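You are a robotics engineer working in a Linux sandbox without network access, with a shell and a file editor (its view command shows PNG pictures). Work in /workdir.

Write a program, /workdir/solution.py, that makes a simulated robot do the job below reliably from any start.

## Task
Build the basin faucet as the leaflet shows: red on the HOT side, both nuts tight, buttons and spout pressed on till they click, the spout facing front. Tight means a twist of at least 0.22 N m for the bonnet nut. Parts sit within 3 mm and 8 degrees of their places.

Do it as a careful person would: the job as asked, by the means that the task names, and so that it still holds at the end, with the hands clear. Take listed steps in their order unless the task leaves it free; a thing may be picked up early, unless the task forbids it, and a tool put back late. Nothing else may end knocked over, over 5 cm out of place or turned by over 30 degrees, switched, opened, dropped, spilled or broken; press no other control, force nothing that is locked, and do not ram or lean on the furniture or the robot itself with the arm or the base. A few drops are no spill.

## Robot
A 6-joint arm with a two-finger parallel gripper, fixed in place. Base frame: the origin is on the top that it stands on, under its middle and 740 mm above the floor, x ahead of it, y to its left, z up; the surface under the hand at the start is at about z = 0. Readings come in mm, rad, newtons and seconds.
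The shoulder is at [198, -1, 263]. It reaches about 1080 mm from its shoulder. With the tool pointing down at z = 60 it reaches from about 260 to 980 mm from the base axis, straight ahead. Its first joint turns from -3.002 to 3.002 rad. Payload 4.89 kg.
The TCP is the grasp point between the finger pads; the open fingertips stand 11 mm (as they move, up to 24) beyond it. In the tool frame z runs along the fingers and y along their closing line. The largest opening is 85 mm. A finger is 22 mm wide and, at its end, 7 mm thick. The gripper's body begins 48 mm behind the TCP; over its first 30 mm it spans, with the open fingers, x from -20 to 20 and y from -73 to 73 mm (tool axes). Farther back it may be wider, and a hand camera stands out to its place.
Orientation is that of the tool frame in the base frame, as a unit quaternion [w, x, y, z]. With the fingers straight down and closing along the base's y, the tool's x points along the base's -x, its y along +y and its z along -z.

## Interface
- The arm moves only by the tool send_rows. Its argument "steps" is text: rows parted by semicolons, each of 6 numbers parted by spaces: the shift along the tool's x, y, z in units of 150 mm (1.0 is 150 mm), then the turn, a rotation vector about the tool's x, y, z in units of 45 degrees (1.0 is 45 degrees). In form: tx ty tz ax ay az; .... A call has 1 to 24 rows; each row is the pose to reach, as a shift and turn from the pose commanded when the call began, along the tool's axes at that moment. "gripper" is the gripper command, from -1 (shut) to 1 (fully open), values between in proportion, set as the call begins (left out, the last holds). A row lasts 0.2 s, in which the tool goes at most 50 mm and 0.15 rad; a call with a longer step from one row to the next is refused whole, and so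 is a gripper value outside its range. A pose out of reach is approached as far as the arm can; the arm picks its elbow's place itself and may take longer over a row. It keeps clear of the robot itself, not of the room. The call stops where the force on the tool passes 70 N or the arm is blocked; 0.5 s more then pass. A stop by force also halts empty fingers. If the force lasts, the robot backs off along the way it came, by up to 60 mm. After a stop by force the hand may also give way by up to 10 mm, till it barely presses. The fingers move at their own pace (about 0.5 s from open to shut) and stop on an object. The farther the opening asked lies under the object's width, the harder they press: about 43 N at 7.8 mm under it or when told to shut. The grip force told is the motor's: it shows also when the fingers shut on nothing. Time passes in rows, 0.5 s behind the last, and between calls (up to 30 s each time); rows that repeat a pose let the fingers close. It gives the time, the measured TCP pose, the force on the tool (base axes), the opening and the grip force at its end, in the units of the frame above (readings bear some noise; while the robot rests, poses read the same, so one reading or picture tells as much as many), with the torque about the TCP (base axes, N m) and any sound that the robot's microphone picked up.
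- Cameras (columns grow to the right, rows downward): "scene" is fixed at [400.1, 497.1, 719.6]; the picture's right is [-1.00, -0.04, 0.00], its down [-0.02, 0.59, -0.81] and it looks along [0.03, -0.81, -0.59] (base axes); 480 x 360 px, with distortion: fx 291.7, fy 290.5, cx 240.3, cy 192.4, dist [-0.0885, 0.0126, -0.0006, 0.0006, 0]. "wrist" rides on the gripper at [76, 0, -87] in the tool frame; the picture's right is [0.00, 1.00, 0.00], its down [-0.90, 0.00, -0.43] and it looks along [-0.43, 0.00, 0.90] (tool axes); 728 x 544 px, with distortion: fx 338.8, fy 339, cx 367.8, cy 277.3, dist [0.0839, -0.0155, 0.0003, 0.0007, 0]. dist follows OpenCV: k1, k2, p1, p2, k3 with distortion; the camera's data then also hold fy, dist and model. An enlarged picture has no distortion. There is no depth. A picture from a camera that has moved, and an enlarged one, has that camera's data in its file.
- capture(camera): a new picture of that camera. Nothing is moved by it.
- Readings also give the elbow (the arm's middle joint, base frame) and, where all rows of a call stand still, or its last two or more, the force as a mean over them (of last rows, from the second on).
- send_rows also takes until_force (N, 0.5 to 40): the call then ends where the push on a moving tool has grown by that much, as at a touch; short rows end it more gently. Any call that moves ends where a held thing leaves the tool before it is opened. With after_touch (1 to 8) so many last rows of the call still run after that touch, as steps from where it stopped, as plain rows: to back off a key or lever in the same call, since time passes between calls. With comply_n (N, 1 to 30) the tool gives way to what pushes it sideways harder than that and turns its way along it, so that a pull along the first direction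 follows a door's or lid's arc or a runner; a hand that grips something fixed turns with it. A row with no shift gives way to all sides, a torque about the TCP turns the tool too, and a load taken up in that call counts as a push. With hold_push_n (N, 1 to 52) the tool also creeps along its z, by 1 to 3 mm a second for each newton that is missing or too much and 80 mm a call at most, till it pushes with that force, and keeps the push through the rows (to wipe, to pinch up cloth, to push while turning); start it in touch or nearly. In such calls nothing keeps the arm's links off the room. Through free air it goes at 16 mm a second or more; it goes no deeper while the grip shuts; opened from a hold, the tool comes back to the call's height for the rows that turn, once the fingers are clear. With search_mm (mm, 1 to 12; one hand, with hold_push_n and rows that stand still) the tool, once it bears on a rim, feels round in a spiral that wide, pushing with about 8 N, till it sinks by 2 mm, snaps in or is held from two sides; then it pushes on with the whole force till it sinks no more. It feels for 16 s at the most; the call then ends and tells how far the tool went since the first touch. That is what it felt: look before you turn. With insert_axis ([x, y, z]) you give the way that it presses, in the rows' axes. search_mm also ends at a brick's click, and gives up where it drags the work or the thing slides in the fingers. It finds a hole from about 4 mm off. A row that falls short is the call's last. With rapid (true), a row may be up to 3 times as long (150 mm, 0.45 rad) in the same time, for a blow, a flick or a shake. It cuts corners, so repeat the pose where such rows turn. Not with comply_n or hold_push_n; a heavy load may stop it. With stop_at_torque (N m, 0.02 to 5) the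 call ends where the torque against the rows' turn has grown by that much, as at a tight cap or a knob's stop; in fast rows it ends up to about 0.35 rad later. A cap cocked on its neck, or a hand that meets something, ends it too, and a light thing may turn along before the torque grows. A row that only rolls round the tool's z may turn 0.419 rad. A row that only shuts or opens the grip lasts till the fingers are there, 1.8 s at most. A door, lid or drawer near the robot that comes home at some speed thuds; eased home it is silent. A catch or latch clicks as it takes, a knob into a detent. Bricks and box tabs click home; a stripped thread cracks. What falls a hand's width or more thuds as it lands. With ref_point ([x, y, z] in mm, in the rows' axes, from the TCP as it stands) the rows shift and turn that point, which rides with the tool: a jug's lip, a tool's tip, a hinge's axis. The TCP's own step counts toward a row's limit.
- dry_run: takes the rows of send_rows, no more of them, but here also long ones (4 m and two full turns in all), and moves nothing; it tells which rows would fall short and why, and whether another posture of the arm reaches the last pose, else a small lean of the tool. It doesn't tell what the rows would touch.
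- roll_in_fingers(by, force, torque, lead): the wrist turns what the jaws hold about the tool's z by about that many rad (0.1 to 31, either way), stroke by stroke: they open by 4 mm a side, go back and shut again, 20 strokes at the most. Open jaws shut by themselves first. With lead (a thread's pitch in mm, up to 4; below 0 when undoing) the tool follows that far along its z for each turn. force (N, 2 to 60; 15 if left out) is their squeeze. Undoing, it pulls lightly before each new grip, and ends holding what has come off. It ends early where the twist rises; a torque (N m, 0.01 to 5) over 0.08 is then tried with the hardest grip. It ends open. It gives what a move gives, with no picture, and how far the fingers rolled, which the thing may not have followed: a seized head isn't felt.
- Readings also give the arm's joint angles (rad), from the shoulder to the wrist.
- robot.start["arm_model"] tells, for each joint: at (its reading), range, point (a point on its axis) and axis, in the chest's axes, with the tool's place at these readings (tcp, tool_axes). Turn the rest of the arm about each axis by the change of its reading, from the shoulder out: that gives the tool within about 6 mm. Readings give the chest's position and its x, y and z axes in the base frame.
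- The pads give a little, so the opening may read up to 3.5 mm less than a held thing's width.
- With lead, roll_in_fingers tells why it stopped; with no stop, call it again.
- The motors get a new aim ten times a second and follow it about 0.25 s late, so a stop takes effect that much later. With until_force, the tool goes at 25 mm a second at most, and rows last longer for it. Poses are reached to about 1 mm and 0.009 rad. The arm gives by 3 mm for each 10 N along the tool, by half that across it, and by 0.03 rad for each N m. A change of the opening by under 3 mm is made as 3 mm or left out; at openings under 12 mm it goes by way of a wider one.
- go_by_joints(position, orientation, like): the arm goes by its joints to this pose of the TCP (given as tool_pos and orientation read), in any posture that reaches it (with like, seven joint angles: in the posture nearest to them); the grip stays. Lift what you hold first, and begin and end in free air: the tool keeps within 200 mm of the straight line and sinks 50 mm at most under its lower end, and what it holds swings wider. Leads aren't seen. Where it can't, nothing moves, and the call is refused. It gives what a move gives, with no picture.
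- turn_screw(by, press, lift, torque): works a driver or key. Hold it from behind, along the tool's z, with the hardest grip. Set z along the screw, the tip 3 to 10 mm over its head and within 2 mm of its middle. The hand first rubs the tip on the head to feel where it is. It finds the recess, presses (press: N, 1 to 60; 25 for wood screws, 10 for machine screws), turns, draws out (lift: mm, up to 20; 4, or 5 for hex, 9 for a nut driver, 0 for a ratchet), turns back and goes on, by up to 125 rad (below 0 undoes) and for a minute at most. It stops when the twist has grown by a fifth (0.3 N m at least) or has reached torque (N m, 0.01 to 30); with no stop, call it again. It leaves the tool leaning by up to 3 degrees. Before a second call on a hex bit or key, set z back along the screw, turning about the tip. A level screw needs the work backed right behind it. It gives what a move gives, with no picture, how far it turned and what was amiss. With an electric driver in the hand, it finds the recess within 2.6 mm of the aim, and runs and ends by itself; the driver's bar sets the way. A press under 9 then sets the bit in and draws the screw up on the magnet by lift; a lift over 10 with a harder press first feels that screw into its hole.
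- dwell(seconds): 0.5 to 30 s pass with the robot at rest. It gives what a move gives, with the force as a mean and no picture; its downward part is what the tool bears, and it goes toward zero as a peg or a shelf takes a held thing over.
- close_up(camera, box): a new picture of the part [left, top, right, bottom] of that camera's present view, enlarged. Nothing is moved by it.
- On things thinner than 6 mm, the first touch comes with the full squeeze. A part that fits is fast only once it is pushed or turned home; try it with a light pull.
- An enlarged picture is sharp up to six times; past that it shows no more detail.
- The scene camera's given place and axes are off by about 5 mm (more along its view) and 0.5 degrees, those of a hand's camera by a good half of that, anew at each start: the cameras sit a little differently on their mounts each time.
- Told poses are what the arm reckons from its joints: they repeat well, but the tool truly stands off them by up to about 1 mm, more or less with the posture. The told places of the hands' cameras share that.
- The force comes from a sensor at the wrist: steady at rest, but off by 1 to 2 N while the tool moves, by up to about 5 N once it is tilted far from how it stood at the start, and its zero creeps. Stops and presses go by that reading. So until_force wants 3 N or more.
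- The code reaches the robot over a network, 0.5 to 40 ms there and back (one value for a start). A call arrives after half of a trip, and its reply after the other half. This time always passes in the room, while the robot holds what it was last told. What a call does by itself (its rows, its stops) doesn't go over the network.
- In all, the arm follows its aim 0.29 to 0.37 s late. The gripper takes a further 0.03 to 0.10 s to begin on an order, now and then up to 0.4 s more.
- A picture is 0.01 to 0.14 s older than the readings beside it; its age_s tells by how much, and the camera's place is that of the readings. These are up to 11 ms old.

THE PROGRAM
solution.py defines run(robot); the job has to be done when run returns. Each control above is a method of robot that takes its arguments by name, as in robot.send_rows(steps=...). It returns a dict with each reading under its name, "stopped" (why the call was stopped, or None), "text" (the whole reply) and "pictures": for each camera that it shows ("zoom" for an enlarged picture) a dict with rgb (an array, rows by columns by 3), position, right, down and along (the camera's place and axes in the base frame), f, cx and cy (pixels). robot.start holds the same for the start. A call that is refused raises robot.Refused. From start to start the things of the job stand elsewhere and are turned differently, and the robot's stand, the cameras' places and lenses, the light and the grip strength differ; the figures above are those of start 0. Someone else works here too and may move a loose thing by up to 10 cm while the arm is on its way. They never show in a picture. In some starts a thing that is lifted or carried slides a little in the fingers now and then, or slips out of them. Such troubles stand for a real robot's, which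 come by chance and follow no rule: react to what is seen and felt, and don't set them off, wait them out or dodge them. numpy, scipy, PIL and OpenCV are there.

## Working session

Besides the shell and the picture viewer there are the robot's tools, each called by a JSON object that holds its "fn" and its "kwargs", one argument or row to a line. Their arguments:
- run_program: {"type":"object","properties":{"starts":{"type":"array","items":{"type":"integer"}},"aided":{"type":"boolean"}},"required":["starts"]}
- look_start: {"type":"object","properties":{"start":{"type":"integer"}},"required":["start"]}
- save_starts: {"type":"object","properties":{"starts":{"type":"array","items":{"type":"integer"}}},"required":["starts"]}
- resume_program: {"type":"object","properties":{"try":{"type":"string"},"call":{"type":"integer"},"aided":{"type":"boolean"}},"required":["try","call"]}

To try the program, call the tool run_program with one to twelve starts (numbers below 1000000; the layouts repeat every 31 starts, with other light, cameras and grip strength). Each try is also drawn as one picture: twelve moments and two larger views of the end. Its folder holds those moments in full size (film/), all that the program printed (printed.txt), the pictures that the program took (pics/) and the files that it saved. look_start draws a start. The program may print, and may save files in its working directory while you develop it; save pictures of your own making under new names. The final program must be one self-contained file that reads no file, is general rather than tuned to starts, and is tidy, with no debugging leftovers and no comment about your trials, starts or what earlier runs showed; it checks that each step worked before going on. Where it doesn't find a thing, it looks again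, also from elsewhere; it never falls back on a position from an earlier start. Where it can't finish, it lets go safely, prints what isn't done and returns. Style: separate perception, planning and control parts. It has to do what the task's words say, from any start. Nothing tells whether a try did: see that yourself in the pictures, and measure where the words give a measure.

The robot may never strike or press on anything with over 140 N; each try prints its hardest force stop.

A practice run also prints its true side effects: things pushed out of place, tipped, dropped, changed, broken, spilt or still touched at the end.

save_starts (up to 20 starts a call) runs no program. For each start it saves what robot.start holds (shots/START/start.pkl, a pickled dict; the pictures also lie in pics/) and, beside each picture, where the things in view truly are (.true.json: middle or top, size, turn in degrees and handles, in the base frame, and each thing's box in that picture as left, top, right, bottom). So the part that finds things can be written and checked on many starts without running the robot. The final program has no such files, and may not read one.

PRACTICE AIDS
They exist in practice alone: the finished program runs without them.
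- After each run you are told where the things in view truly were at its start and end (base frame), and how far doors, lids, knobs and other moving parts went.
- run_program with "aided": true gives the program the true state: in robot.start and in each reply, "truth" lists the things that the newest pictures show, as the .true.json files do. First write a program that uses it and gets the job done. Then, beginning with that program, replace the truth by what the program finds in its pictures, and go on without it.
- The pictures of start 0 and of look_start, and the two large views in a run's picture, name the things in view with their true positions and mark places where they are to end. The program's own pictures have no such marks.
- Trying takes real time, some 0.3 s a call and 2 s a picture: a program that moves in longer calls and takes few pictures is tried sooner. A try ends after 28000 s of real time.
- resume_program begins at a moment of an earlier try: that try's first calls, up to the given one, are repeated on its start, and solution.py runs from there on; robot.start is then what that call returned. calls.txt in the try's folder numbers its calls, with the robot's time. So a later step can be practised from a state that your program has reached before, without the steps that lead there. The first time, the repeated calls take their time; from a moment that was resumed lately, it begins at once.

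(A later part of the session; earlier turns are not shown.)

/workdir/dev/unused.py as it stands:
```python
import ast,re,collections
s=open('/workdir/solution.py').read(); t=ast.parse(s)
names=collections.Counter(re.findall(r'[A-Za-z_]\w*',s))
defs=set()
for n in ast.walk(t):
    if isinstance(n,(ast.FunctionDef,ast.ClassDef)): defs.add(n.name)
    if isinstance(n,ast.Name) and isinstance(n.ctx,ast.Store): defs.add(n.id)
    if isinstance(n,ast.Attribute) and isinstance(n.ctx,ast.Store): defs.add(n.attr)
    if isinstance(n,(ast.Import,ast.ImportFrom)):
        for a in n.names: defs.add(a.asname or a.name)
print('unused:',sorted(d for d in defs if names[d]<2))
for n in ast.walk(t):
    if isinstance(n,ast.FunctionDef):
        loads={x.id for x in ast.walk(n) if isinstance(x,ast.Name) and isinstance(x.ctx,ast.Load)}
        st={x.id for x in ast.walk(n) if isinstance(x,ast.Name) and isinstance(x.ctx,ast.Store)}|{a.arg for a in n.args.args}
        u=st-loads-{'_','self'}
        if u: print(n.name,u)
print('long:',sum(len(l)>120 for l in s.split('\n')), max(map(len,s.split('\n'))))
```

{"fn": "run_program", "kwargs": {
  "starts": [150,151,152,153,154,155,156,157],
  "aided": true
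}}

```text
start 150: the program ran to its end; ended at 259 s after 124 calls; force stops 0; side effects: none; picture: runs/059_start150/film.png
truly, at the start (base frame, mm): valve cartridge middle [912.0, -116.0, 37.0], turned -160.0 degrees; trim cover middle [549.0, -394.0, 17.0], turned 168.0 degrees; cross handle middle [482.0, -106.0, 9.0], turned -156.0 degrees; valve cartridge middle [736.0, -267.0, 14.0], turned 75.0 degrees; trim cover middle [312.0, -393.0, 17.0], turned -52.0 degrees; cross handle middle [356.0, -246.0, 9.0], turned 106.0 degrees; spout seal middle [626.0, -90.0, 5.0], turned 37.0 degrees; lift rod middle [805.0, -313.0, 63.0], turned 176.0 degrees; bonnet nut middle [680.0, -72.0, 7.0], turned -172.0 degrees; bonnet nut middle [749.0, -137.0, 7.0], turned -174.0 degrees; index button middle [353.0, -315.0, 8.0], turned -52.0 degrees; swan spout middle [748.0, -350.0, 98.0], turned -5.0 degrees
truly, at the end (base frame, mm): valve cartridge middle [912.0, -116.0, 37.0], turned -160.0 degrees; trim cover middle [549.0, -394.0, 17.0], turned 168.0 degrees; cross handle middle [482.0, -106.0, 9.0], turned -156.0 degrees; valve cartridge middle [735.0, -267.0, 14.0], turned 75.0 degrees; trim cover middle [312.0, -393.0, 17.0], turned -52.0 degrees; cross handle middle [356.0, -246.0, 9.0], turned 106.0 degrees; spout seal middle [550.0, -254.0, 55.0], turned 41.0 degrees; lift rod middle [552.0, -278.0, 87.0], turned 121.0 degrees; bonnet nut middle [680.0, -72.0, 7.0], turned -172.0 degrees; bonnet nut middle [749.0, -137.0, 7.0], turned -174.0 degrees; index button middle [353.0, -315.0, 8.0], turned -52.0 degrees; swan spout middle [550.0, -215.0, 137.0], turned -180.0 degrees; leaflet middle [483.0, -603.0, 133.0], turned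 178.0 degrees; valve rack middle [830.0, -314.0, 22.0], turned 176.0 degrees

start 151: the program ran to its end; ended at 255 s after 129 calls; force stops 0; side effects: none; picture: runs/059_start151/film.png
truly, at the start (base frame, mm): valve cartridge middle [444.0, -232.0, 37.0], turned -74.0 degrees; trim cover middle [692.0, -96.0, 17.0], turned 175.0 degrees; cross handle middle [462.0, -337.0, 9.0], turned -103.0 degrees; valve cartridge middle [555.0, 48.0, 37.0], turned 129.0 degrees; trim cover middle [931.0, -243.0, 17.0], turned -25.0 degrees; cross handle middle [812.0, -186.0, 9.0], turned 47.0 degrees; spout seal middle [327.0, -214.0, 5.0], turned 174.0 degrees; lift rod middle [547.0, -44.0, 63.0], turned -36.0 degrees; bonnet nut middle [396.0, -117.0, 7.0], turned -21.0 degrees; index button middle [795.0, -426.0, 8.0], turned -11.0 degrees; bonnet nut middle [332.0, 13.0, 7.0], turned -71.0 degrees; swan spout middle [615.0, -41.0, 98.0], turned 144.0 degrees; valve rack middle [526.0, -29.0, 22.0], turned -36.0 degrees; leaflet middle [824.0, 27.0, 133.0], turned -41.0 degrees
truly, at the end (base frame, mm): valve cartridge middle [444.0, -232.0, 37.0], turned -74.0 degrees; trim cover middle [692.0, -96.0, 17.0], turned 175.0 degrees; cross handle middle [462.0, -337.0, 9.0], turned -103.0 degrees; valve cartridge middle [555.0, 48.0, 37.0], turned 129.0 degrees; trim cover middle [931.0, -243.0, 17.0], turned -25.0 degrees; cross handle middle [812.0, -186.0, 9.0], turned 47.0 degrees; spout seal middle [569.0, -209.0, 55.0], turned -130.0 degrees; lift rod middle [587.0, -193.0, 87.0], turned 0.0 degrees; bonnet nut middle [396.0, -117.0, 7.0], turned -21.0 degrees; bonnet nut middle [332.0, 13.0, 7.0], turned -71.0 degrees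; index button middle [848.0, -385.0, 8.0], turned -176.0 degrees; swan spout middle [541.0, -236.0, 137.0], turned -45.0 degrees; valve rack middle [526.0, -28.0, 22.0], turned -36.0 degrees; leaflet middle [824.0, 27.0, 133.0], turned -41.0 degrees

start 152: the program ran to its end; ended at 290 s after 133 calls; force stops 0; side effects: none; picture: runs/059_start152/film.png
truly, at the start (base frame, mm): valve cartridge middle [529.0, -69.0, 37.0], turned 124.0 degrees; trim cover middle [312.0, -265.0, 17.0], turned 121.0 degrees; cross handle middle [450.0, -107.0, 9.0], turned -86.0 degrees; valve cartridge middle [588.0, 269.0, 37.0], turned 115.0 degrees; trim cover middle [316.0, 129.0, 17.0], turned -100.0 degrees; cross handle middle [238.0, -121.0, 9.0], turned 115.0 degrees; spout seal middle [679.0, 352.0, 5.0], turned -100.0 degrees; lift rod middle [586.0, 106.0, 63.0], turned -123.0 degrees; bonnet nut middle [447.0, 171.0, 7.0], turned -72.0 degrees; bonnet nut middle [475.0, 293.0, 7.0], turned -119.0 degrees; index button middle [405.0, -229.0, 8.0], turned -37.0 degrees; swan spout middle [592.0, 38.0, 98.0], turned 57.0 degrees; valve rack middle [600.0, 128.0, 22.0], turned -123.0 degrees; leaflet middle [577.0, -243.0, 133.0], turned -135.0 degrees
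truly, at the end (base frame, mm): valve cartridge middle [529.0, -69.0, 37.0], turned 124.0 degrees; trim cover middle [312.0, -265.0, 17.0], turned 121.0 degrees; cross handle middle [450.0, -107.0, 9.0], turned -86.0 degrees; valve cartridge middle [588.0, 269.0, 37.0], turned 115.0 degrees; trim cover middle [316.0, 129.0, 17.0], turned -100.0 degrees; cross handle middle [238.0, -121.0, 9.0], turned 115.0 degrees; spout seal middle [356.0, -3.0, 55.0], turned -126.0 degrees; lift rod middle [374.0, -19.0, 87.0], turned 180.0 degrees; bonnet nut middle [447.0, 171.0, 7.0], turned -72.0 degrees; index button middle [269.0, -187.0, 8.0], turned -162.0 degrees; bonnet nut middle [475.0, 293.0, 7.0], turned -119.0 degrees; swan spout middle [329.0, 24.0, 137.0], turned -135.0 degrees; leaflet middle [577.0, -243.0, 133.0], turned -135.0 degrees; valve rack middle [600.0, 127.0, 22.0], turned -122.0 degrees

start 153: the program ran to its end; ended at 312 s after 151 calls; force stops 0; side effects: none; picture: runs/059_start153/film.png
truly, at the start (base frame, mm): valve cartridge middle [727.0, -194.0, 37.0], turned -6.0 degrees; trim cover middle [455.0, -371.0, 17.0], turned 102.0 degrees; cross handle middle [145.0, -267.0, 9.0], turned 1.0 degrees; valve cartridge middle [583.0, -315.0, 37.0], turned 141.0 degrees; trim cover middle [250.0, -148.0, 17.0], turned 143.0 degrees; cross handle middle [512.0, -119.0, 9.0], turned -14.0 degrees; lift rod middle [755.0, -349.0, 63.0], turned -158.0 degrees; bonnet nut middle [625.0, -160.0, 7.0], turned -142.0 degrees; index button middle [191.0, -406.0, 8.0], turned 7.0 degrees; bonnet nut middle [700.0, -133.0, 7.0], turned -168.0 degrees; index button middle [303.0, -350.0, 8.0], turned -28.0 degrees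; swan spout middle [721.0, -408.0, 98.0], turned 22.0 degrees
truly, at the end (base frame, mm): valve cartridge middle [727.0, -194.0, 37.0], turned -6.0 degrees; trim cover middle [455.0, -371.0, 17.0], turned 102.0 degrees; cross handle middle [145.0, -267.0, 9.0], turned 1.0 degrees; valve cartridge middle [583.0, -315.0, 37.0], turned 141.0 degrees; trim cover middle [250.0, -148.0, 17.0], turned 143.0 degrees; cross handle middle [512.0, -119.0, 9.0], turned -14.0 degrees; spout seal middle [450.0, -254.0, 55.0], turned 22.0 degrees; lift rod middle [452.0, -279.0, 87.0], turned 147.0 degrees; bonnet nut middle [625.0, -160.0, 7.0], turned -142.0 degrees; index button middle [191.0, -406.0, 8.0], turned 7.0 degrees; bonnet nut middle [700.0, -133.0, 7.0], turned -168.0 degrees; index button middle [303.0, -350.0, 8.0], turned -28.0 degrees; swan spout middle [450.0, -215.0, 137.0], turned -180.0 degrees; leaflet middle [419.0, -570.0, 133.0], turned 176.0 degrees

start 154: the program ran to its end; ended at 271 s after 129 calls; force stops 0; side effects: none; picture: runs/059_start154/film.png
truly, at the start (base frame, mm): valve cartridge middle [771.0, -297.0, 37.0], turned 78.0 degrees; trim cover middle [202.0, -513.0, 17.0], turned 132.0 degrees; cross handle middle [484.0, -434.0, 9.0], turned 15.0 degrees; valve cartridge middle [886.0, -204.0, 37.0], turned 74.0 degrees; trim cover middle [594.0, -381.0, 17.0], turned 108.0 degrees; cross handle middle [336.0, -439.0, 9.0], turned 81.0 degrees; spout seal middle [591.0, -115.0, 5.0], turned -66.0 degrees; lift rod middle [848.0, -391.0, 63.0], turned 166.0 degrees; bonnet nut middle [707.0, -148.0, 7.0], turned -151.0 degrees; index button middle [393.0, -317.0, 8.0], turned -151.0 degrees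; bonnet nut middle [830.0, -301.0, 7.0], turned 4.0 degrees; index button middle [512.0, -349.0, 8.0], turned 113.0 degrees; swan spout middle [786.0, -419.0, 98.0], turned -14.0 degrees
truly, at the end (base frame, mm): valve cartridge middle [771.0, -297.0, 37.0], turned 78.0 degrees; trim cover middle [202.0, -513.0, 17.0], turned 132.0 degrees; cross handle middle [484.0, -434.0, 9.0], turned 15.0 degrees; valve cartridge middle [886.0, -204.0, 37.0], turned 74.0 degrees; trim cover middle [594.0, -381.0, 17.0], turned 108.0 degrees; cross handle middle [336.0, -439.0, 9.0], turned 81.0 degrees; spout seal middle [550.0, -254.0, 55.0], turned -90.0 degrees; lift rod middle [552.0, -278.0, 87.0], turned 180.0 degrees; bonnet nut middle [707.0, -148.0, 7.0], turned -151.0 degrees; index button middle [393.0, -317.0, 8.0], turned -151.0 degrees; bonnet nut middle [830.0, -301.0, 7.0], turned 4.0 degrees; index button middle [512.0, -349.0, 8.0], turned 113.0 degrees; swan spout middle [550.0, -215.0, 137.0], turned 180.0 degrees; leaflet middle [550.0, -592.0, 133.0], turned -179.0 degrees

start 155: the program ran to its end; ended at 281 s after 130 calls; force stops 0; side effects: none; picture: runs/059_start155/film.png
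truly, at the start (base frame, mm): valve cartridge middle [609.0, -323.0, 38.0], turned 36.0 degrees; trim cover middle [640.0, -164.0, 17.0], turned 74.0 degrees; cross handle middle [332.0, -367.0, 9.0], turned -95.0 degrees; valve cartridge middle [869.0, -200.0, 37.0], turned -72.0 degrees; trim cover middle [438.0, -461.0, 17.0], turned 66.0 degrees; cross handle middle [604.0, -389.0, 9.0], turned 7.0 degrees; spout seal middle [718.0, -347.0, 5.0], turned -136.0 degrees; lift rod middle [872.0, -306.0, 63.0], turned 155.0 degrees; bonnet nut middle [708.0, -75.0, 7.0], turned 42.0 degrees; index button middle [288.0, -469.0, 8.0], turned 112.0 degrees; bonnet nut middle [841.0, -130.0, 7.0], turned -161.0 degrees; index button middle [470.0, -374.0, 8.0], turned 136.0 degrees; swan spout middle [806.0, -321.0, 98.0], turned -25.0 degrees; leaflet middle [544.0, -608.0, 133.0], turned 179.0 degrees
truly, at the end (base frame, mm): valve cartridge middle [609.0, -323.0, 38.0], turned 36.0 degrees; trim cover middle [640.0, -164.0, 17.0], turned 74.0 degrees; cross handle middle [332.0, -367.0, 9.0], turned -95.0 degrees; valve cartridge middle [869.0, -200.0, 37.0], turned -72.0 degrees; trim cover middle [438.0, -461.0, 17.0], turned 66.0 degrees; cross handle middle [604.0, -389.0, 9.0], turned 7.0 degrees; spout seal middle [550.0, -254.0, 55.0], turned -153.0 degrees; lift rod middle [552.0, -278.0, 87.0], turned 135.0 degrees; bonnet nut middle [708.0, -75.0, 7.0], turned 42.0 degrees; bonnet nut middle [841.0, -130.0, 7.0], turned -161.0 degrees; index button middle [470.0, -374.0, 8.0], turned 136.0 degrees; swan spout middle [550.0, -215.0, 137.0], turned -179.0 degrees; leaflet middle [544.0, -608.0, 133.0], turned 179.0 degrees

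start 156: the program ran to its end; ended at 262 s after 122 calls; force stops 0; side effects: none; picture: runs/059_start156/film.png
truly, at the start (base frame, mm): valve cartridge middle [580.0, -123.0, 37.0], turned 59.0 degrees; trim cover middle [428.0, -368.0, 17.0], turned 88.0 degrees; cross handle middle [264.0, -181.0, 9.0], turned -160.0 degrees; valve cartridge middle [822.0, -244.0, 37.0], turned 150.0 degrees; trim cover middle [423.0, -123.0, 17.0], turned 161.0 degrees; cross handle middle [510.0, -348.0, 9.0], turned 17.0 degrees; spout seal middle [920.0, -327.0, 5.0], turned 37.0 degrees; lift rod middle [652.0, -330.0, 63.0], turned 174.0 degrees; bonnet nut middle [636.0, -64.0, 7.0], turned 99.0 degrees; index button middle [129.0, -346.0, 8.0], turned 134.0 degrees; bonnet nut middle [797.0, -106.0, 7.0], turned -108.0 degrees; index button middle [234.0, -251.0, 8.0], turned -43.0 degrees; swan spout middle [594.0, -366.0, 98.0], turned -6.0 degrees; leaflet middle [520.0, -548.0, 133.0], turned 178.0 degrees; valve rack middle [678.0, -333.0, 22.0], turned 174.0 degrees
truly, at the end (base frame, mm): valve cartridge middle [580.0, -123.0, 37.0], turned 59.0 degrees; trim cover middle [428.0, -368.0, 17.0], turned 88.0 degrees; cross handle middle [264.0, -181.0, 9.0], turned -160.0 degrees; valve cartridge middle [822.0, -244.0, 37.0], turned 150.0 degrees; trim cover middle [423.0, -123.0, 17.0], turned 161.0 degrees; cross handle middle [510.0, -348.0, 9.0], turned 17.0 degrees; spout seal middle [500.0, -204.0, 55.0], turned 31.0 degrees; lift rod middle [502.0, -229.0, 87.0], turned 121.0 degrees; bonnet nut middle [636.0, -64.0, 7.0], turned 99.0 degrees; index button middle [129.0, -346.0, 8.0], turned 134.0 degrees; bonnet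 nut middle [797.0, -106.0, 7.0], turned -108.0 degrees; index button middle [234.0, -251.0, 8.0], turned -43.0 degrees; swan spout middle [500.0, -165.0, 137.0], turned 180.0 degrees; valve rack middle [678.0, -333.0, 22.0], turned 174.0 degrees; leaflet middle [520.0, -548.0, 133.0], turned 178.0 degrees

start 157: the program ran to its end; ended at 306 s after 146 calls; force stops 0; side effects: none; picture: runs/059_start157/film.png
truly, at the start (base frame, mm): valve cartridge middle [807.0, -462.0, 37.0], turned 107.0 degrees; trim cover middle [413.0, -365.0, 17.0], turned -43.0 degrees; cross handle middle [483.0, -117.0, 9.0], turned 107.0 degrees; valve cartridge middle [889.0, -398.0, 37.0], turned -178.0 degrees; trim cover middle [581.0, -381.0, 17.0], turned 95.0 degrees; cross handle middle [203.0, -339.0, 9.0], turned 174.0 degrees; spout seal middle [701.0, -391.0, 5.0], turned -141.0 degrees; bonnet nut middle [692.0, -139.0, 7.0], turned 178.0 degrees; index button middle [325.0, -324.0, 8.0], turned 162.0 degrees; bonnet nut middle [785.0, -265.0, 7.0], turned -166.0 degrees; index button middle [262.0, -293.0, 8.0], turned 175.0 degrees; swan spout middle [760.0, -382.0, 98.0], turned 0.0 degrees; leaflet middle [485.0, -592.0, 133.0], turned -176.0 degrees
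truly, at the end (base frame, mm): valve cartridge middle [807.0, -462.0, 37.0], turned 107.0 degrees; trim cover middle [413.0, -365.0, 17.0], turned -43.0 degrees; cross handle middle [483.0, -117.0, 9.0], turned 107.0 degrees; valve cartridge middle [889.0, -398.0, 37.0], turned -178.0 degrees; trim cover middle [581.0, -381.0, 17.0], turned 95.0 degrees; cross handle middle [203.0, -339.0, 9.0], turned 174.0 degrees; spout seal middle [550.0, -254.0, 55.0], turned -132.0 degrees; lift rod middle [551.0, -279.0, 87.0], turned 120.0 degrees; bonnet nut middle [692.0, -139.0, 7.0], turned 178.0 degrees; bonnet nut middle [785.0, -265.0, 7.0], turned -166.0 degrees; swan spout middle [550.0, -215.0, 137.0], turned 179.0 degrees; leaflet middle [485.0, -592.0, 133.0], turned -176.0 degrees
spout seal: the seal is no longer where it was
```

```bash
cd /workdir; for s in 150 151 152 153 154 155 156 157; do echo == $s; grep -E "INJECT|SETBACK|skew|heard" runs/059_start$s/trace.txt | sed -e 's/.*heard/heard/' | cut -c1-110 | tr '\n' '|' | cut -c1-900; echo; done
```

```text
== 150
[54 112s] INJECT heading 0.1|heard: snap | stopped in row 6: touch|[72 158s] skew spout@[ 0.4 -6.3 58.4] lean0.3 q0.66 -> 0.11 |heard: pop|heard: snap | stopped in row 6: touch|[89 197s] skew spout@[ 0.1 -6.3 58.3] lean0.4 q0.65 -> 0.01 |[89 197s] skew spout@[ 0.1 -6.3 58.3] lean0.4 q0.65 -> 0.01 |[89 197s] skew spout@[ 0.1 -6.3 58.3] lean0.4 q0.65 -> 0.01 |

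== 151
[58 110s] INJECT heading -0.3|heard: snap | stopped in row 7: touch|[77 156s] skew spout@[-0.3 -6.2 58.7] lean0.6 q0.57 -> -0.31 |heard: pop|heard: snap | stopped in row 7: touch|[95 197s] skew spout@[-0.1 -6.1 59. ] lean0.3 q0.58 -> -0.01 |[95 197s] skew spout@[-0.1 -6.1 59. ] lean0.3 q0.58 -> -0.01 |[95 197s] skew spout@[-0.1 -6.1 59. ] lean0.3 q0.58 -> -0.01 |

== 152
[59 123s] INJECT heading 0.6|heard: snap | stopped in row 5: touch|[77 167s] skew spout@[ 0.  -6.4 59.5] lean0.1 q0.58 -> 0.61 |heard: pop|heard: snap | stopped in row 7: touch|[96 218s] skew spout@[ 0.  -6.1 59.8] lean0.9 q0.54 -> 0.00 |[96 218s] skew spout@[ 0.  -6.1 59.8] lean0.9 q0.54 -> 0.00 |[96 218s] skew spout@[ 0.  -6.1 59.8] lean0.9 q0.54 -> 0.00 |

== 153
[79 158s] INJECT heading -0.12|heard: snap | stopped in row 6: touch|[97 203s] skew spout@[-0.3 -6.3 59.7] lean0.3 q0.64 -> -0.11 |heard: pop|heard: snap | stopped in row 6: touch|[115 244s] skew spout@[-0.2 -6.2 59.2] lean0.2 q0.62 -> 0.01 |[115 244s] skew spout@[-0.2 -6.2 59.2] lean0.2 q0.62 -> 0.01 |[115 244s] skew spout@[-0.2 -6.2 59.2] lean0.2 q0.62 -> 0.01 |

== 154
[58 116s] INJECT heading 0.1|heard: snap | stopped in row 6: touch|[77 165s] skew spout@[ 0.1 -6.5 59.1] lean0.4 q0.62 -> 0.09 |heard: pop|heard: snap | stopped in row 5: touch|[94 204s] skew spout@[ 0.2 -6.4 58.9] lean0.5 q0.62 -> -0.00 |[94 204s] skew spout@[ 0.2 -6.4 58.9] lean0.5 q0.62 -> -0.00 |[94 204s] skew spout@[ 0.2 -6.4 58.9] lean0.5 q0.62 -> -0.00 |

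== 155
[59 129s] INJECT heading 0.6|heard: snap | stopped in row 8: touch|[78 176s] skew spout@[ 0.3 -6.7 57.2] lean0.6 q0.58 -> 0.60 |heard: pop|heard: snap | stopped in row 6: touch|[95 218s] skew spout@[ 0.1 -6.7 58.2] lean0.5 q0.58 -> 0.01 |[95 218s] skew spout@[ 0.1 -6.7 58.2] lean0.5 q0.58 -> 0.01 |[95 218s] skew spout@[ 0.1 -6.7 58.2] lean0.5 q0.58 -> 0.01 |

== 156
[54 114s] INJECT heading -0.12|heard: snap | stopped in row 4: touch|[71 160s] skew spout@[ 0.2 -6.4 58.2] lean0.6 q0.52 -> -0.10 |heard: pop|heard: snap | stopped in row 4: touch|[87 197s] skew spout@[ 0.  -6.3 57.5] lean0.3 q0.59 -> 0.00 |[87 197s] skew spout@[ 0.  -6.3 57.5] lean0.3 q0.59 -> 0.00 |[87 197s] skew spout@[ 0.  -6.3 57.5] lean0.3 q0.59 -> 0.00 |

== 157
[34 82s] SETBACK the seal is no longer where it was|[73 153s] INJECT heading 0.6|heard: snap | stopped in row 7: touch|[93 202s] skew spout@[ 0.2 -6.2 58.9] lean0.4 q0.59 -> 0.61 |heard: pop|heard: snap | stopped in row 7: touch|[111 245s] skew spout@[ 0.1 -6.1 59.4] lean0.4 q0.58 -> -0.01 |[111 245s] skew spout@[ 0.1 -6.1 59.4] lean0.4 q0.58 -> -0.01 |[111 245s] skew spout@[ 0.1 -6.1 59.4] lean0.4 q0.58 -> -0.01 |
```

```bash
cd /workdir; dev/mk.sh; python3 dev/unused.py; cat src/10_shapes.py src/20_view.py
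```

```text
unused: []
outline {'eye'}
find {'row'}
long: 0 120
# =====================================================================================================================
# Models: the solids that pictures are compared with and that the hand has to keep clear of
# =====================================================================================================================


class Turned:
    """A solid of revolution. Its profile runs anticlockwise in (radius, height); a corner may name the material
    from there on, and a fourth entry marks a crease that shows in pictures."""

    def __init__(self, *profile, pose=None):
        self.pose = np.eye(4) if pose is None else pose
        self.corners = np.array([corner[:2] for corner in profile], float)
        self.creases = np.array([len(corner) > 3 for corner in profile])
        self.materials = []
        for corner in profile:
            self.materials.append(corner[2] if len(corner) > 2 and corner[2] else self.materials[-1])
        self.spans = np.roll(self.corners, -1, 0) - self.corners
        self.normals = unit(self.spans[:, ::-1] * [1, -1])
        self.low = self.corners[:, 1].min() - 1
        mirrored = [((self.corners * [side, 1] + [30, -self.low]) * 10).round().astype(np.int32) for side in (1, -1)]
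        section = np.zeros((int((self.corners[:, 1].max() + 1 - self.low) * 10), 600), np.uint8)
        for half in mirrored:
            cv2.fillPoly(section, [half], 1)
        self.section = cv2.erode(section, np.ones((5, 5), np.uint8))[:, 300:] > 0

    def contains(self, points):
        rows = np.clip((points[..., 2] - self.low) * 10, 0, len(self.section) - 1).astype(int)
        columns = np.minimum(np.hypot(points[..., 0], points[..., 1]) * 10, 299).astype(int)
        return self.section[rows, columns]

    def _along(self, index, spacing):
        count = max(1, round(np.linalg.norm(self.spans[index]) / spacing))
        return self.corners[index] + np.outer((np.arange(count) + 0.5) / count, self.spans[index])

    @staticmethod
    def _ring(radius, spacing):
        angles = np.linspace(0, 2 * np.pi, max(8, round(2 * np.pi * radius / spacing)), endpoint=False)
        return np.column_stack([np.cos(angles), np.sin(angles), 0 * angles])

    def outline(self, eye, spacing):
        """Points and tangents of the creases and of the silhouette, as seen from the eye."""
        points, tangents = [np.zeros((0, 3))], [np.zeros((0, 3))]
        for index, (radius, height) in enumerate(self.corners):
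            if radius > 0:
                out = self._ring(radius, spacing)
                ring = radius * out + height * Z
                before, after = (((eye - ring) * (n[0] * out + n[1] * Z)).sum(1) > 0
                                 for n in self.normals[[index - 1, index]])
                shown = before | after if self.creases[index] else before ^ after
                points.append(ring[shown])
                tangents.append(np.cross(Z, out[shown]))
            outward, upward = self.normals[index]
            if outward > 0.05:
                radii, heights = self._along(index, spacing).T
                cosine = (radii - upward * (eye[2] - heights) / outward) / max(np.hypot(*eye[:2]), 1e-6)
                shown = np.abs(cosine) < 0.97
                for side in (1, -1):
                    angles = heading(eye) + side * np.arccos(cosine[shown])
                    out = np.column_stack([np.cos(angles), np.sin(angles), 0 * angles])
                    points.append(radii[shown, None] * out + heights[shown, None] * Z)
                    tangents.append(self.spans[index, 0] * out + self.spans[index, 1] * Z)
        return np.vstack(points), unit(np.vstack(tangents))

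    def skin(self, spacing):
        """Points of the surface, their normals times their areas, and their materials."""
        points, normals, materials = [], [], []
        for index, normal in enumerate(self.normals):
            circles = self._along(index, spacing)
            for radius, height in circles[circles[:, 0] > 0]:
                out = self._ring(radius, spacing)
                area = 2 * np.pi * radius / len(out) * np.linalg.norm(self.spans[index]) / len(circles)
                points.append(radius * out + height * Z)
                normals.append(area * (normal[0] * out + normal[1] * Z))
                materials += [self.materials[index]] * len(out)
        return np.vstack(points), np.vstack(normals), np.array(materials)


class Pipe:
    """A bent tube whose axis lies in the x-z plane."""

    def __init__(self, path, radius, material):
        self.path, self.radius, self.material, self.pose = np.array(path, float), radius, material, np.eye(4)

    def _axis(self, spacing):
        run = np.r_[0, np.cumsum(np.linalg.norm(np.diff(self.path, axis=0), axis=1))]
        at = np.arange(spacing / 2, run[-1], spacing)
        points = np.column_stack([np.interp(at, run, coordinate) for coordinate in self.path.T])
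        return points, unit(np.gradient(points, axis=0))

    def contains(self, points):
        inside = np.zeros(points.shape[:-1], bool)
        near = np.abs(points[..., 1]) < self.radius
        apart = np.linalg.norm(points[near][:, None] - self._axis(5)[0], axis=-1).min(1)
        inside[near] = apart < self.radius - 0.5
        return inside

    def outline(self, eye, spacing):
        points, tangents = self._axis(spacing)
        aside = self.radius * unit(np.cross(tangents, eye - points))
        return np.vstack([points + aside, points - aside]), np.vstack([tangents, tangents])

    def skin(self, spacing):
        points, tangents = self._axis(2 * spacing)
        angles = np.linspace(0, 2 * np.pi, 12, endpoint=False)
        normals = np.vstack([np.cos(a) * Y + np.sin(a) * np.cross(Y, tangents) for a in angles])
        area = 2 * np.pi * self.radius / len(angles) * 2 * spacing
        return np.tile(points, (12, 1)) + self.radius * normals, area * normals, np.full(len(normals), self.material)


class Slab:
    """A block about the z axis; the straight stretches of its upper edges show in pictures."""

    def __init__(self, length, width, bottom, top, material, rounding=0):
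        self.half, self.bottom, self.top = np.array([length, width]) / 2, bottom, top
        self.material, self.rounding, self.pose = material, rounding, np.eye(4)

    def contains(self, points):
        return ((np.abs(points[..., :2]) < self.half - 0.3).all(-1)
                & (points[..., 2] > self.bottom) & (points[..., 2] < self.top - 0.3))

    def outline(self, eye, spacing):
        a, b = self.half
        xs, ys = (np.arange(self.rounding + 2 - h, h - self.rounding - 2, 2 * spacing) for h in self.half)
        long, short = lattice(xs, [-b, b], [self.top]), lattice([-a, a], ys, [self.top])
        return np.vstack([long, short]), np.vstack([np.tile(X, (len(long), 1)), np.tile(Y, (len(short), 1))])

    def skin(self, spacing):
        points = lattice(*(np.arange(3 - h, h - 2, 3 * spacing) for h in self.half), [self.top])
        return points, np.tile(9 * spacing ** 2 * Z, (len(points), 1)), np.full(len(points), self.material)


class Shape:
    """Several solids that make one thing."""

    def __init__(self, *solids, spacing=1.2):
        self.solids, self.spacing = solids, spacing

    @cached_property
    def skin(self):
        pieces = [(solid.pose, *solid.skin(2.0)) for solid in self.solids]
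        return (np.vstack([carry(pose, points) for pose, points, _, _ in pieces]),
                np.vstack([normals @ pose[:3, :3].T for pose, _, normals, _ in pieces]),
                np.concatenate([materials for _, _, _, materials in pieces]))

    @cached_property
    def hull(self):
        """The surface thinned out to about one point in each 3 mm."""
        points = self.skin[0]
        return points[np.unique((points / 3).round(), axis=0, return_index=True)[1]]

    @cached_property
    def middle(self):
        return (self.skin[0].min(0) + self.skin[0].max(0)) / 2

    @cached_property
    def top(self):
        return self.skin[0][:, 2].max()

    @cached_property
    def radius(self):
        return np.linalg.norm(self.skin[0] - self.middle, axis=1).max()

    def hides(self, points, eye, depth=None):
        """Which points the shape covers from the eye."""
        steps = np.geomspace(0.6, depth or 2 * self.radius, 48)
        rays = points[:, None] + steps[:, None] * unit(eye - points)[:, None]
        return np.any([solid.contains(carry(inverse(solid.pose), rays)).any(1) for solid in self.solids], 0)

    def outline(self, eye):
        pieces = [(solid.pose, *solid.outline(carry(inverse(solid.pose), eye), self.spacing)) for solid in self.solids]
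        points = np.vstack([carry(pose, points) for pose, points, _ in pieces])
        tangents = np.vstack([tangents @ pose[:3, :3].T for pose, _, tangents in pieces])
        shown = ~self.hides(points, eye)
        return points[shown], tangents[shown]

    def face(self, eye, most=260):
        """Points of the surface that the eye sees, with their apparent areas and their materials."""
        points, normals, materials = self.skin
        areas = (normals * unit(eye - points)).sum(1)
        chosen = np.flatnonzero(areas > 0.15 * np.linalg.norm(normals, axis=1))
        chosen = chosen[np.linspace(0, len(chosen) - 1, min(most, len(chosen))).astype(int)]
        chosen = chosen[~self.hides(points[chosen], eye)]
        return points[chosen], areas[chosen], materials[chosen]


CREASE = True


def cartridge_shape(colour):
    return Shape(Turned((0, 0, colour), (8, 0), (9, 1), (9, 26, "any"), (12.5, 26, None, CREASE),
                        (12.5, 29, None, CREASE), (8.5, 29, colour, CREASE), (8.5, 46), (7.5, 47),
                        (4, 47, "any", CREASE), (4, 73), (3, 74), (0, 74)))


def button_shape(colour):
    return Shape(Turned((0, 9, "any"), (4.3, 9), (4.3, 1.1, None, CREASE), (5.4, 0, colour, CREASE),
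                        (9, 0, None, CREASE), (9, 10, None, CREASE), (8.5, 13.5), (5, 14.7), (0, 15.2)), spacing=0.8)


def handle_shape():
    hub = Turned((4.3, 0, "white", CREASE), (10.5, 0), (10.5, 17), (9.5, 18), (4.3, 18, "any", CREASE))
    arms = [Turned((0, 9, "white"), (3.8, 9), (5.7, 23.5), (5.7, 26), (3.3, 28.5), (0, 28.5),
                   pose=frame(Z, level(k * np.pi / 2), 9.5 * Z)) for k in range(4)]
    return Shape(hub, *arms)


BEND = [(40 - 40 * np.cos(angle), 0, 106 + 40 * np.sin(angle)) for angle in np.linspace(0, np.pi, 9)]


def spout_shape(girth=1.0, material="chrome"):
    socket = Turned((7.8 * girth, 0, material), (12.5 * girth, 0), (12.5 * girth, 24, None, CREASE),
                    (9.5 * girth, 34, None, CREASE), (7.8 * girth, 34))
    nozzle = Turned((0, 0, material), (10 * girth, 0), (10 * girth, 12, None, CREASE), (0, 12), pose=rigid((80, 0, 86)))
    return Shape(socket, nozzle, Pipe([(0, 0, 34), *BEND, (80, 0, 98)], 8 * girth, material), spacing=2.0)


BOSS_X = {"red": -52.0, "blue": 52.0}
PLATE_TOP, BOSS_TOP, SPIGOT_TOP, GUIDE_TOP = 50.0, 64.0, 78.0, 55.0
SPIGOT_AT, GUIDE_AT = (0.0, -6.0), (0.0, 18.0)
THREAD_PITCH, THREAD_LENGTH = 1.5, 4.5

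# The body's x runs from HOT to COLD, its y to the back.
FRONT = -np.pi / 2
BODY = Shape(
    Slab(160, 54, 28, PLATE_TOP, "any", rounding=28),
    *(Turned((9.5, 40, "any"), (13.3, 40), (13.3, PLATE_TOP, "brass"), (13.3, BOSS_TOP - 1), (12.5, BOSS_TOP),
             (9.5, BOSS_TOP, "any", CREASE), pose=rigid((x, 0, 0))) for x in BOSS_X.values()),
    Turned((0, 40, "brass"), (7.5, 40), (7.5, SPIGOT_TOP - 1.2), (6.3, SPIGOT_TOP), (0, SPIGOT_TOP),
           pose=rigid((*SPIGOT_AT, 0))))
RACK = Shape(
    Slab(210, 55, 0, 22, "wood"),
    *(Turned((9.5, 21.9, "any"), (10, 21.9), (10, 22), (9.5, 22, None, CREASE), pose=rigid((x, 0, 0)))
      for x in (-78.75, -26.25)))
RACK_TOP = 22.0
RACKED = {"spout": (78.75, 0, RACK_TOP), "rod": (26.25, 0, 4)}

KNOB_PROFILE = ((4.5, 100), (5.8, 102), (6.5, 112), (6.5, 115), (4, 118, None, CREASE), (0, 118))
KNOB = Shape(Turned((0, 100, "chrome"), *KNOB_PROFILE), spacing=0.7)

SHAPES = {
    "red cartridge": cartridge_shape("red"),
    "blue cartridge": cartridge_shape("blue"),
    "nut": Shape(Turned((13.5, 0, "brass", CREASE), (18, 0), (18, 13.3), (17.3, 14), (9, 14, "any", CREASE),
                        (9, 7), (13.5, 7))),
    "cover": Shape(Turned((0, 26, "any"), (20, 22), (20, 0, None, CREASE), (22.5, 0), (22.5, 24), (21.6, 27.8),
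                          (19, 31, "white"), (15.1, 33.2), (10.5, 34), (9, 34, "any", CREASE), (9, 33.5, "dark"),
                          (0, 33.5))),
    "handle": handle_shape(),
    "red button": button_shape("red"),
    "blue button": button_shape("blue"),
    "seal": Shape(Turned((7.8, 1, "rubber"), (8.8, 0), (11.5, 0), (12.5, 1), (12.5, 8), (11.5, 9), (8.8, 9),
                         (7.8, 8)), spacing=1.0),
    "spout": spout_shape(),
    "rod": Shape(Turned((0, 0, "chrome"), (2, 0), (2, 100), *KNOB_PROFILE)),
}
# Lying chrome mirrors the table along its sides, so that only a bright core of it shows.
CORES = {"spout": spout_shape(0.7, "white"),
         "rod": Shape(Turned((0, 0, "white"), (1.4, 0), (1.4, 101), (4.2, 102), (4.6, 115), (2.8, 117.5), (0, 117.5)))}
# Points along their axes, each with the radius there.
SPINES = {"spout": np.array([(0, 0, z, 12.5 if z < 25 else 8) for z in (2, 4, 8, 14, 22, *range(36, 100, 10))]
                            + [(*point, 8) for point in BEND] + [(80, 0, z, 10) for z in (96, 92, 88)]),
          "rod": np.array([(0, 0, z, 2 if z < 100 else 6) for z in (2, *range(4, 99, 7), *range(103, 116, 2))])}
# How far a part's axis leans, in degrees, in each way that it can lie other than standing.
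TOPPLED_LEANS = {"red cartridge": (82, 100), "blue cartridge": (82, 100), "red button": (90, 180),
                 "blue button": (90, 180), "nut": (90, 180), "cover": (90, 180), "handle": (), "seal": (90,),
                 "rod": (87.5,), "spout": (91.5, -91.5)}

MOST_OPENING, FINGER_BOXES, CAMERA_AT = 85.0, 10, (76, 0, -87)


def fingertip(opening):
    """How far the fingertips stand beyond the TCP."""
    return float(np.sqrt(57.15 ** 2 - (opening / 2 - 5) ** 2) - 32.5)


@cache
def hand_boxes(opening):
    """The hand as boxes in the tool frame, each by its lowest and highest corner: pads, finger links, the rest."""
    tip, inner = fingertip(opening), opening / 2
    finger = [((-11, inner, tip - 37.5), (11, inner + 7, tip)),
              ((-7, inner + 7, tip - 38), (7, inner + 13, tip - 7)),
              ((-14, inner + 1, tip - 47), (14, inner + 14, tip - 38)),
              ((-14, inner + 10, tip - 62), (14, inner + 33, tip - 43)),
              ((-20, min(inner, 8), -60), (20, inner + 36, tip - 58))]
    mirrored = [((a[0], -b[1], a[2]), (b[0], -a[1], b[2])) for a, b in finger]
    rest = [((-20, -74, -98), (20, 74, -48)), ((-38, -38, -200), (38, 38, -98)), ((-58, -15, -121), (-33, 15, -79)),
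            ((38, -15, -124), (100, 15, -81))]
    return np.array([box for pair in zip(finger, mirrored) for box in pair] + rest, float)


def box_corners(box):
    return lattice(*box.T)


# =====================================================================================================================
# Perception: pictures
# =====================================================================================================================

DIRECTIONS = 12


@dataclass
class View:
    """A picture with its camera. The pose's axes are the picture's right, its down and the line of sight."""
    rgb: np.ndarray
    pose: np.ndarray
    focal: np.ndarray
    centre: np.ndarray
    distortion: np.ndarray = None
    table_colour: np.ndarray = None
    clear: np.ndarray = None

    @classmethod
    def of(cls, picture):
        axes = Rotation.from_matrix(np.column_stack([picture["right"], picture["down"], picture["along"]]))
        return cls(np.asarray(picture["rgb"], np.float32), rigid(picture["position"], axes.as_rotvec()),
                   np.array([picture["f"], picture.get("fy", picture["f"])]), np.array([picture["cx"], picture["cy"]]),
                   picture.get("dist"), clear=np.ones(picture["rgb"].shape[:2], np.float32))

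    @property
    def eye(self):
        return self.pose[:3, 3]

    def project(self, points, camera=None):
        camera = self.pose if camera is None else camera
        local = (np.asarray(points, float) - camera[:3, 3]) @ camera[:3, :3]
        flat = local[..., :2] / np.maximum(local[..., 2:], 1e-3)
        if self.distortion is not None:
            k1, k2, p1, p2, k3 = self.distortion
            x, y = np.clip(flat[..., 0], -2, 2), np.clip(flat[..., 1], -2, 2)
            r2 = np.minimum(x * x + y * y, 2.4)
            flat = flat * (1 + r2 * (k1 + r2 * (k2 + r2 * k3)))[..., None] + np.stack(
                [2 * p1 * x * y + p2 * (r2 + 2 * x * x), 2 * p2 * x * y + p1 * (r2 + 2 * y * y)], -1)
        return np.clip(flat * self.focal + self.centre, -1e4, 1e4)

    def rays(self, pixels):
        pixels = np.asarray(pixels, float).reshape(-1, 2)
        flat = (pixels - self.centre) / self.focal
        if self.distortion is not None:
            flat = cv2.undistortPoints(flat[:, None], np.eye(3), np.asarray(self.distortion, float))[:, 0]
        return np.column_stack([flat, np.ones(len(flat))]) @ self.pose[:3, :3].T

    def on_level(self, pixels, height):
        """Where the rays of these pixels meet a level plane."""
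        rays = self.rays(pixels)
        return self.eye + rays * ((height - self.eye[2]) / np.minimum(rays[:, 2], -1e-3))[:, None]

    def scale_at(self, point):
        """Pixels for each mm."""
        return self.focal[0] / max((point - self.eye) @ self.pose[:3, 2], 1.0)

    def shows(self, points):
        pixels = self.project(np.reshape(points, (-1, 1, 3)))
        return sample(self.clear, pixels, cv2.BORDER_CONSTANT)[:, 0] > 0.9

    def cover(self, points, margin):
        """Marks the hull of these points, widened by so many mm, as not showing the work."""
        points = points[unit(points - self.eye) @ self.pose[:3, 2] > 0.3]
        if len(points) > 2:
            hull = cv2.convexHull(self.project(points).round().astype(np.int32))
            cv2.fillConvexPoly(self.clear, hull, 0)
            cv2.polylines(self.clear, [hull], True, 0, 1 + min(200, int(2 * margin * self.scale_at(points.mean(0)))))

    def speckle(self, points, margin):
        """Marks so many mm round each of these points as not showing the work."""
        points = points[unit(points - self.eye) @ self.pose[:3, 2] > 0.3]
        for point, pixel in zip(points, self.project(points).round().astype(int)):
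            cv2.circle(self.clear, tuple(map(int, pixel)), 1 + min(200, int(margin * self.scale_at(point))), 0, -1)

    def copy(self):
        return replace(self, clear=self.clear.copy())

    def window(self, point, radius, scale):
        """The surroundings of a point, redrawn as by a camera that looks straight at it with so many px a mm."""
        half = int(radius * scale)
        window = View(None, frame(self.pose[:3, 0], point - self.eye, self.eye),
                      np.full(2, scale * np.linalg.norm(point - self.eye)), np.full(2, float(half)),
                      table_colour=self.table_colour)
        grid = np.dstack(np.meshgrid(*[np.arange(2 * half + 1)] * 2))
        pixels = self.project(self.eye + window.rays(grid)).reshape(grid.shape)
        shrink = self.scale_at(point) / scale
        source = cv2.GaussianBlur(self.rgb, (0, 0), 0.4 * shrink) if shrink > 1.3 else self.rgb
        window.rgb = sample(source, pixels, cv2.BORDER_REPLICATE, cv2.INTER_CUBIC).clip(0, 255)
        window.clear = sample(self.clear, pixels, cv2.BORDER_CONSTANT)
        return window

    @cached_property
    def smooth(self):
        return cv2.GaussianBlur(self.rgb, (0, 0), 0.9)

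    @cached_property
    def colour(self):
        """For each pixel the logarithms of red over green, of blue over green, and of green."""
        red, green, blue = cv2.split(np.log(self.smooth + 8))
        return np.dstack([red - green, blue - green, green])

    def learn_table_colour(self, otherwise):
        colours = self.colour[::3, ::3].reshape(-1, 3)
        warm, cool, _ = colours.T
        green = colours[(warm + cool < -0.16) & (warm < 0) & (np.abs(cool + 0.25) < 0.25)]
        self.table_colour = np.median(green, 0) if len(green) > 0.08 * len(colours) else otherwise

    @cached_property
    def materials(self):
        """For each material, how much each pixel looks like it, from 0 to 1."""
        warm, cool, light = cv2.split((self.colour - self.table_colour).astype(np.float32))
        table = ramp(warm, 0.17, 0.08) * ramp(np.abs(cool), 0.35, 0.2)
        neutral = ramp(warm, 0.05, 0.13) * ramp(warm, 0.5, 0.38) * ramp(cool, -0.12, 0.02)
        glint = ramp(self.smooth[..., 1], 205, 235)
        return {
            "any": np.ones_like(warm),
            "table": table,
            "wood": ramp(warm, 0.3, 0.42) * ramp(warm, 1.15, 0.95) * ramp(cool, 0.15, 0.03) * ramp(cool, -0.75, -0.55),
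            "red": ramp(warm, 0.6, 0.95) * ramp(cool, -0.55, -0.25),
            "blue": ramp(cool, 0.35, 0.55) * ramp(warm, 0.2, 0.05),
            "brass": np.maximum(ramp(cool, -0.2, -0.5), 0.8 * glint),
            "white": neutral * ramp(light, -0.7, -0.3),
            "chrome": np.maximum(0.6, neutral) * ramp(cool, -0.6, -0.35) * ramp(warm, 1.1, 0.8) * ramp(cool, 0.6, 0.4),
            "dark": ramp(light, -0.2, -0.8),
            "rubber": (np.maximum(neutral, 0.4) * ramp(light, 0.0, -0.4) * ramp(warm, 0.6, 0.4)
                       * ramp(np.abs(cool), 0.55, 0.35)),
        }

    @cached_property
    def edges(self):
        """For each direction, how clearly each pixel lies on an edge that faces that way, from 0 to 1."""
        brightness = cv2.GaussianBlur(self.smooth.mean(2), (0, 0), 2)[..., None] + 25
        dx, dy = (cv2.Sobel(self.smooth, cv2.CV_32F, *order, scale=1 / 8) / brightness for order in ((1, 0), (0, 1)))
        dx, dy = (d - 0.5 * d.mean(2, keepdims=True) for d in (dx, dy))
        xx, xy, yy = (dx * dx).sum(2), (dx * dy).sum(2), (dy * dy).sum(2)
        facing = 0.5 * np.arctan2(2 * xy, xx - yy)
        strength = np.sqrt(np.hypot(xx - yy, 2 * xy))
        ridge = strength / (cv2.dilate(strength, np.ones((3, 3), np.uint8)) + 1e-6)
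        edge = ramp(strength, 0.006, 0.035) * ramp(ridge, 0.6, 0.9) * self.clear
        facings = [(edge * ramp(np.abs(wrap(facing - k * np.pi / DIRECTIONS, np.pi)), 0.5, 0.2)).astype(np.float32)
                   for k in range(DIRECTIONS)]
        return np.stack([np.max([share * cv2.dilate(lines, np.ones((size, size), np.uint8))
                                 for share, size in ((1.0, 1), (0.7, 3), (0.35, 5))], 0) for lines in facings])


def sample(image, pixels, border=cv2.BORDER_REPLICATE, interpolation=cv2.INTER_LINEAR):
    return cv2.remap(image, pixels.astype(np.float32), None, interpolation, borderMode=border)
```

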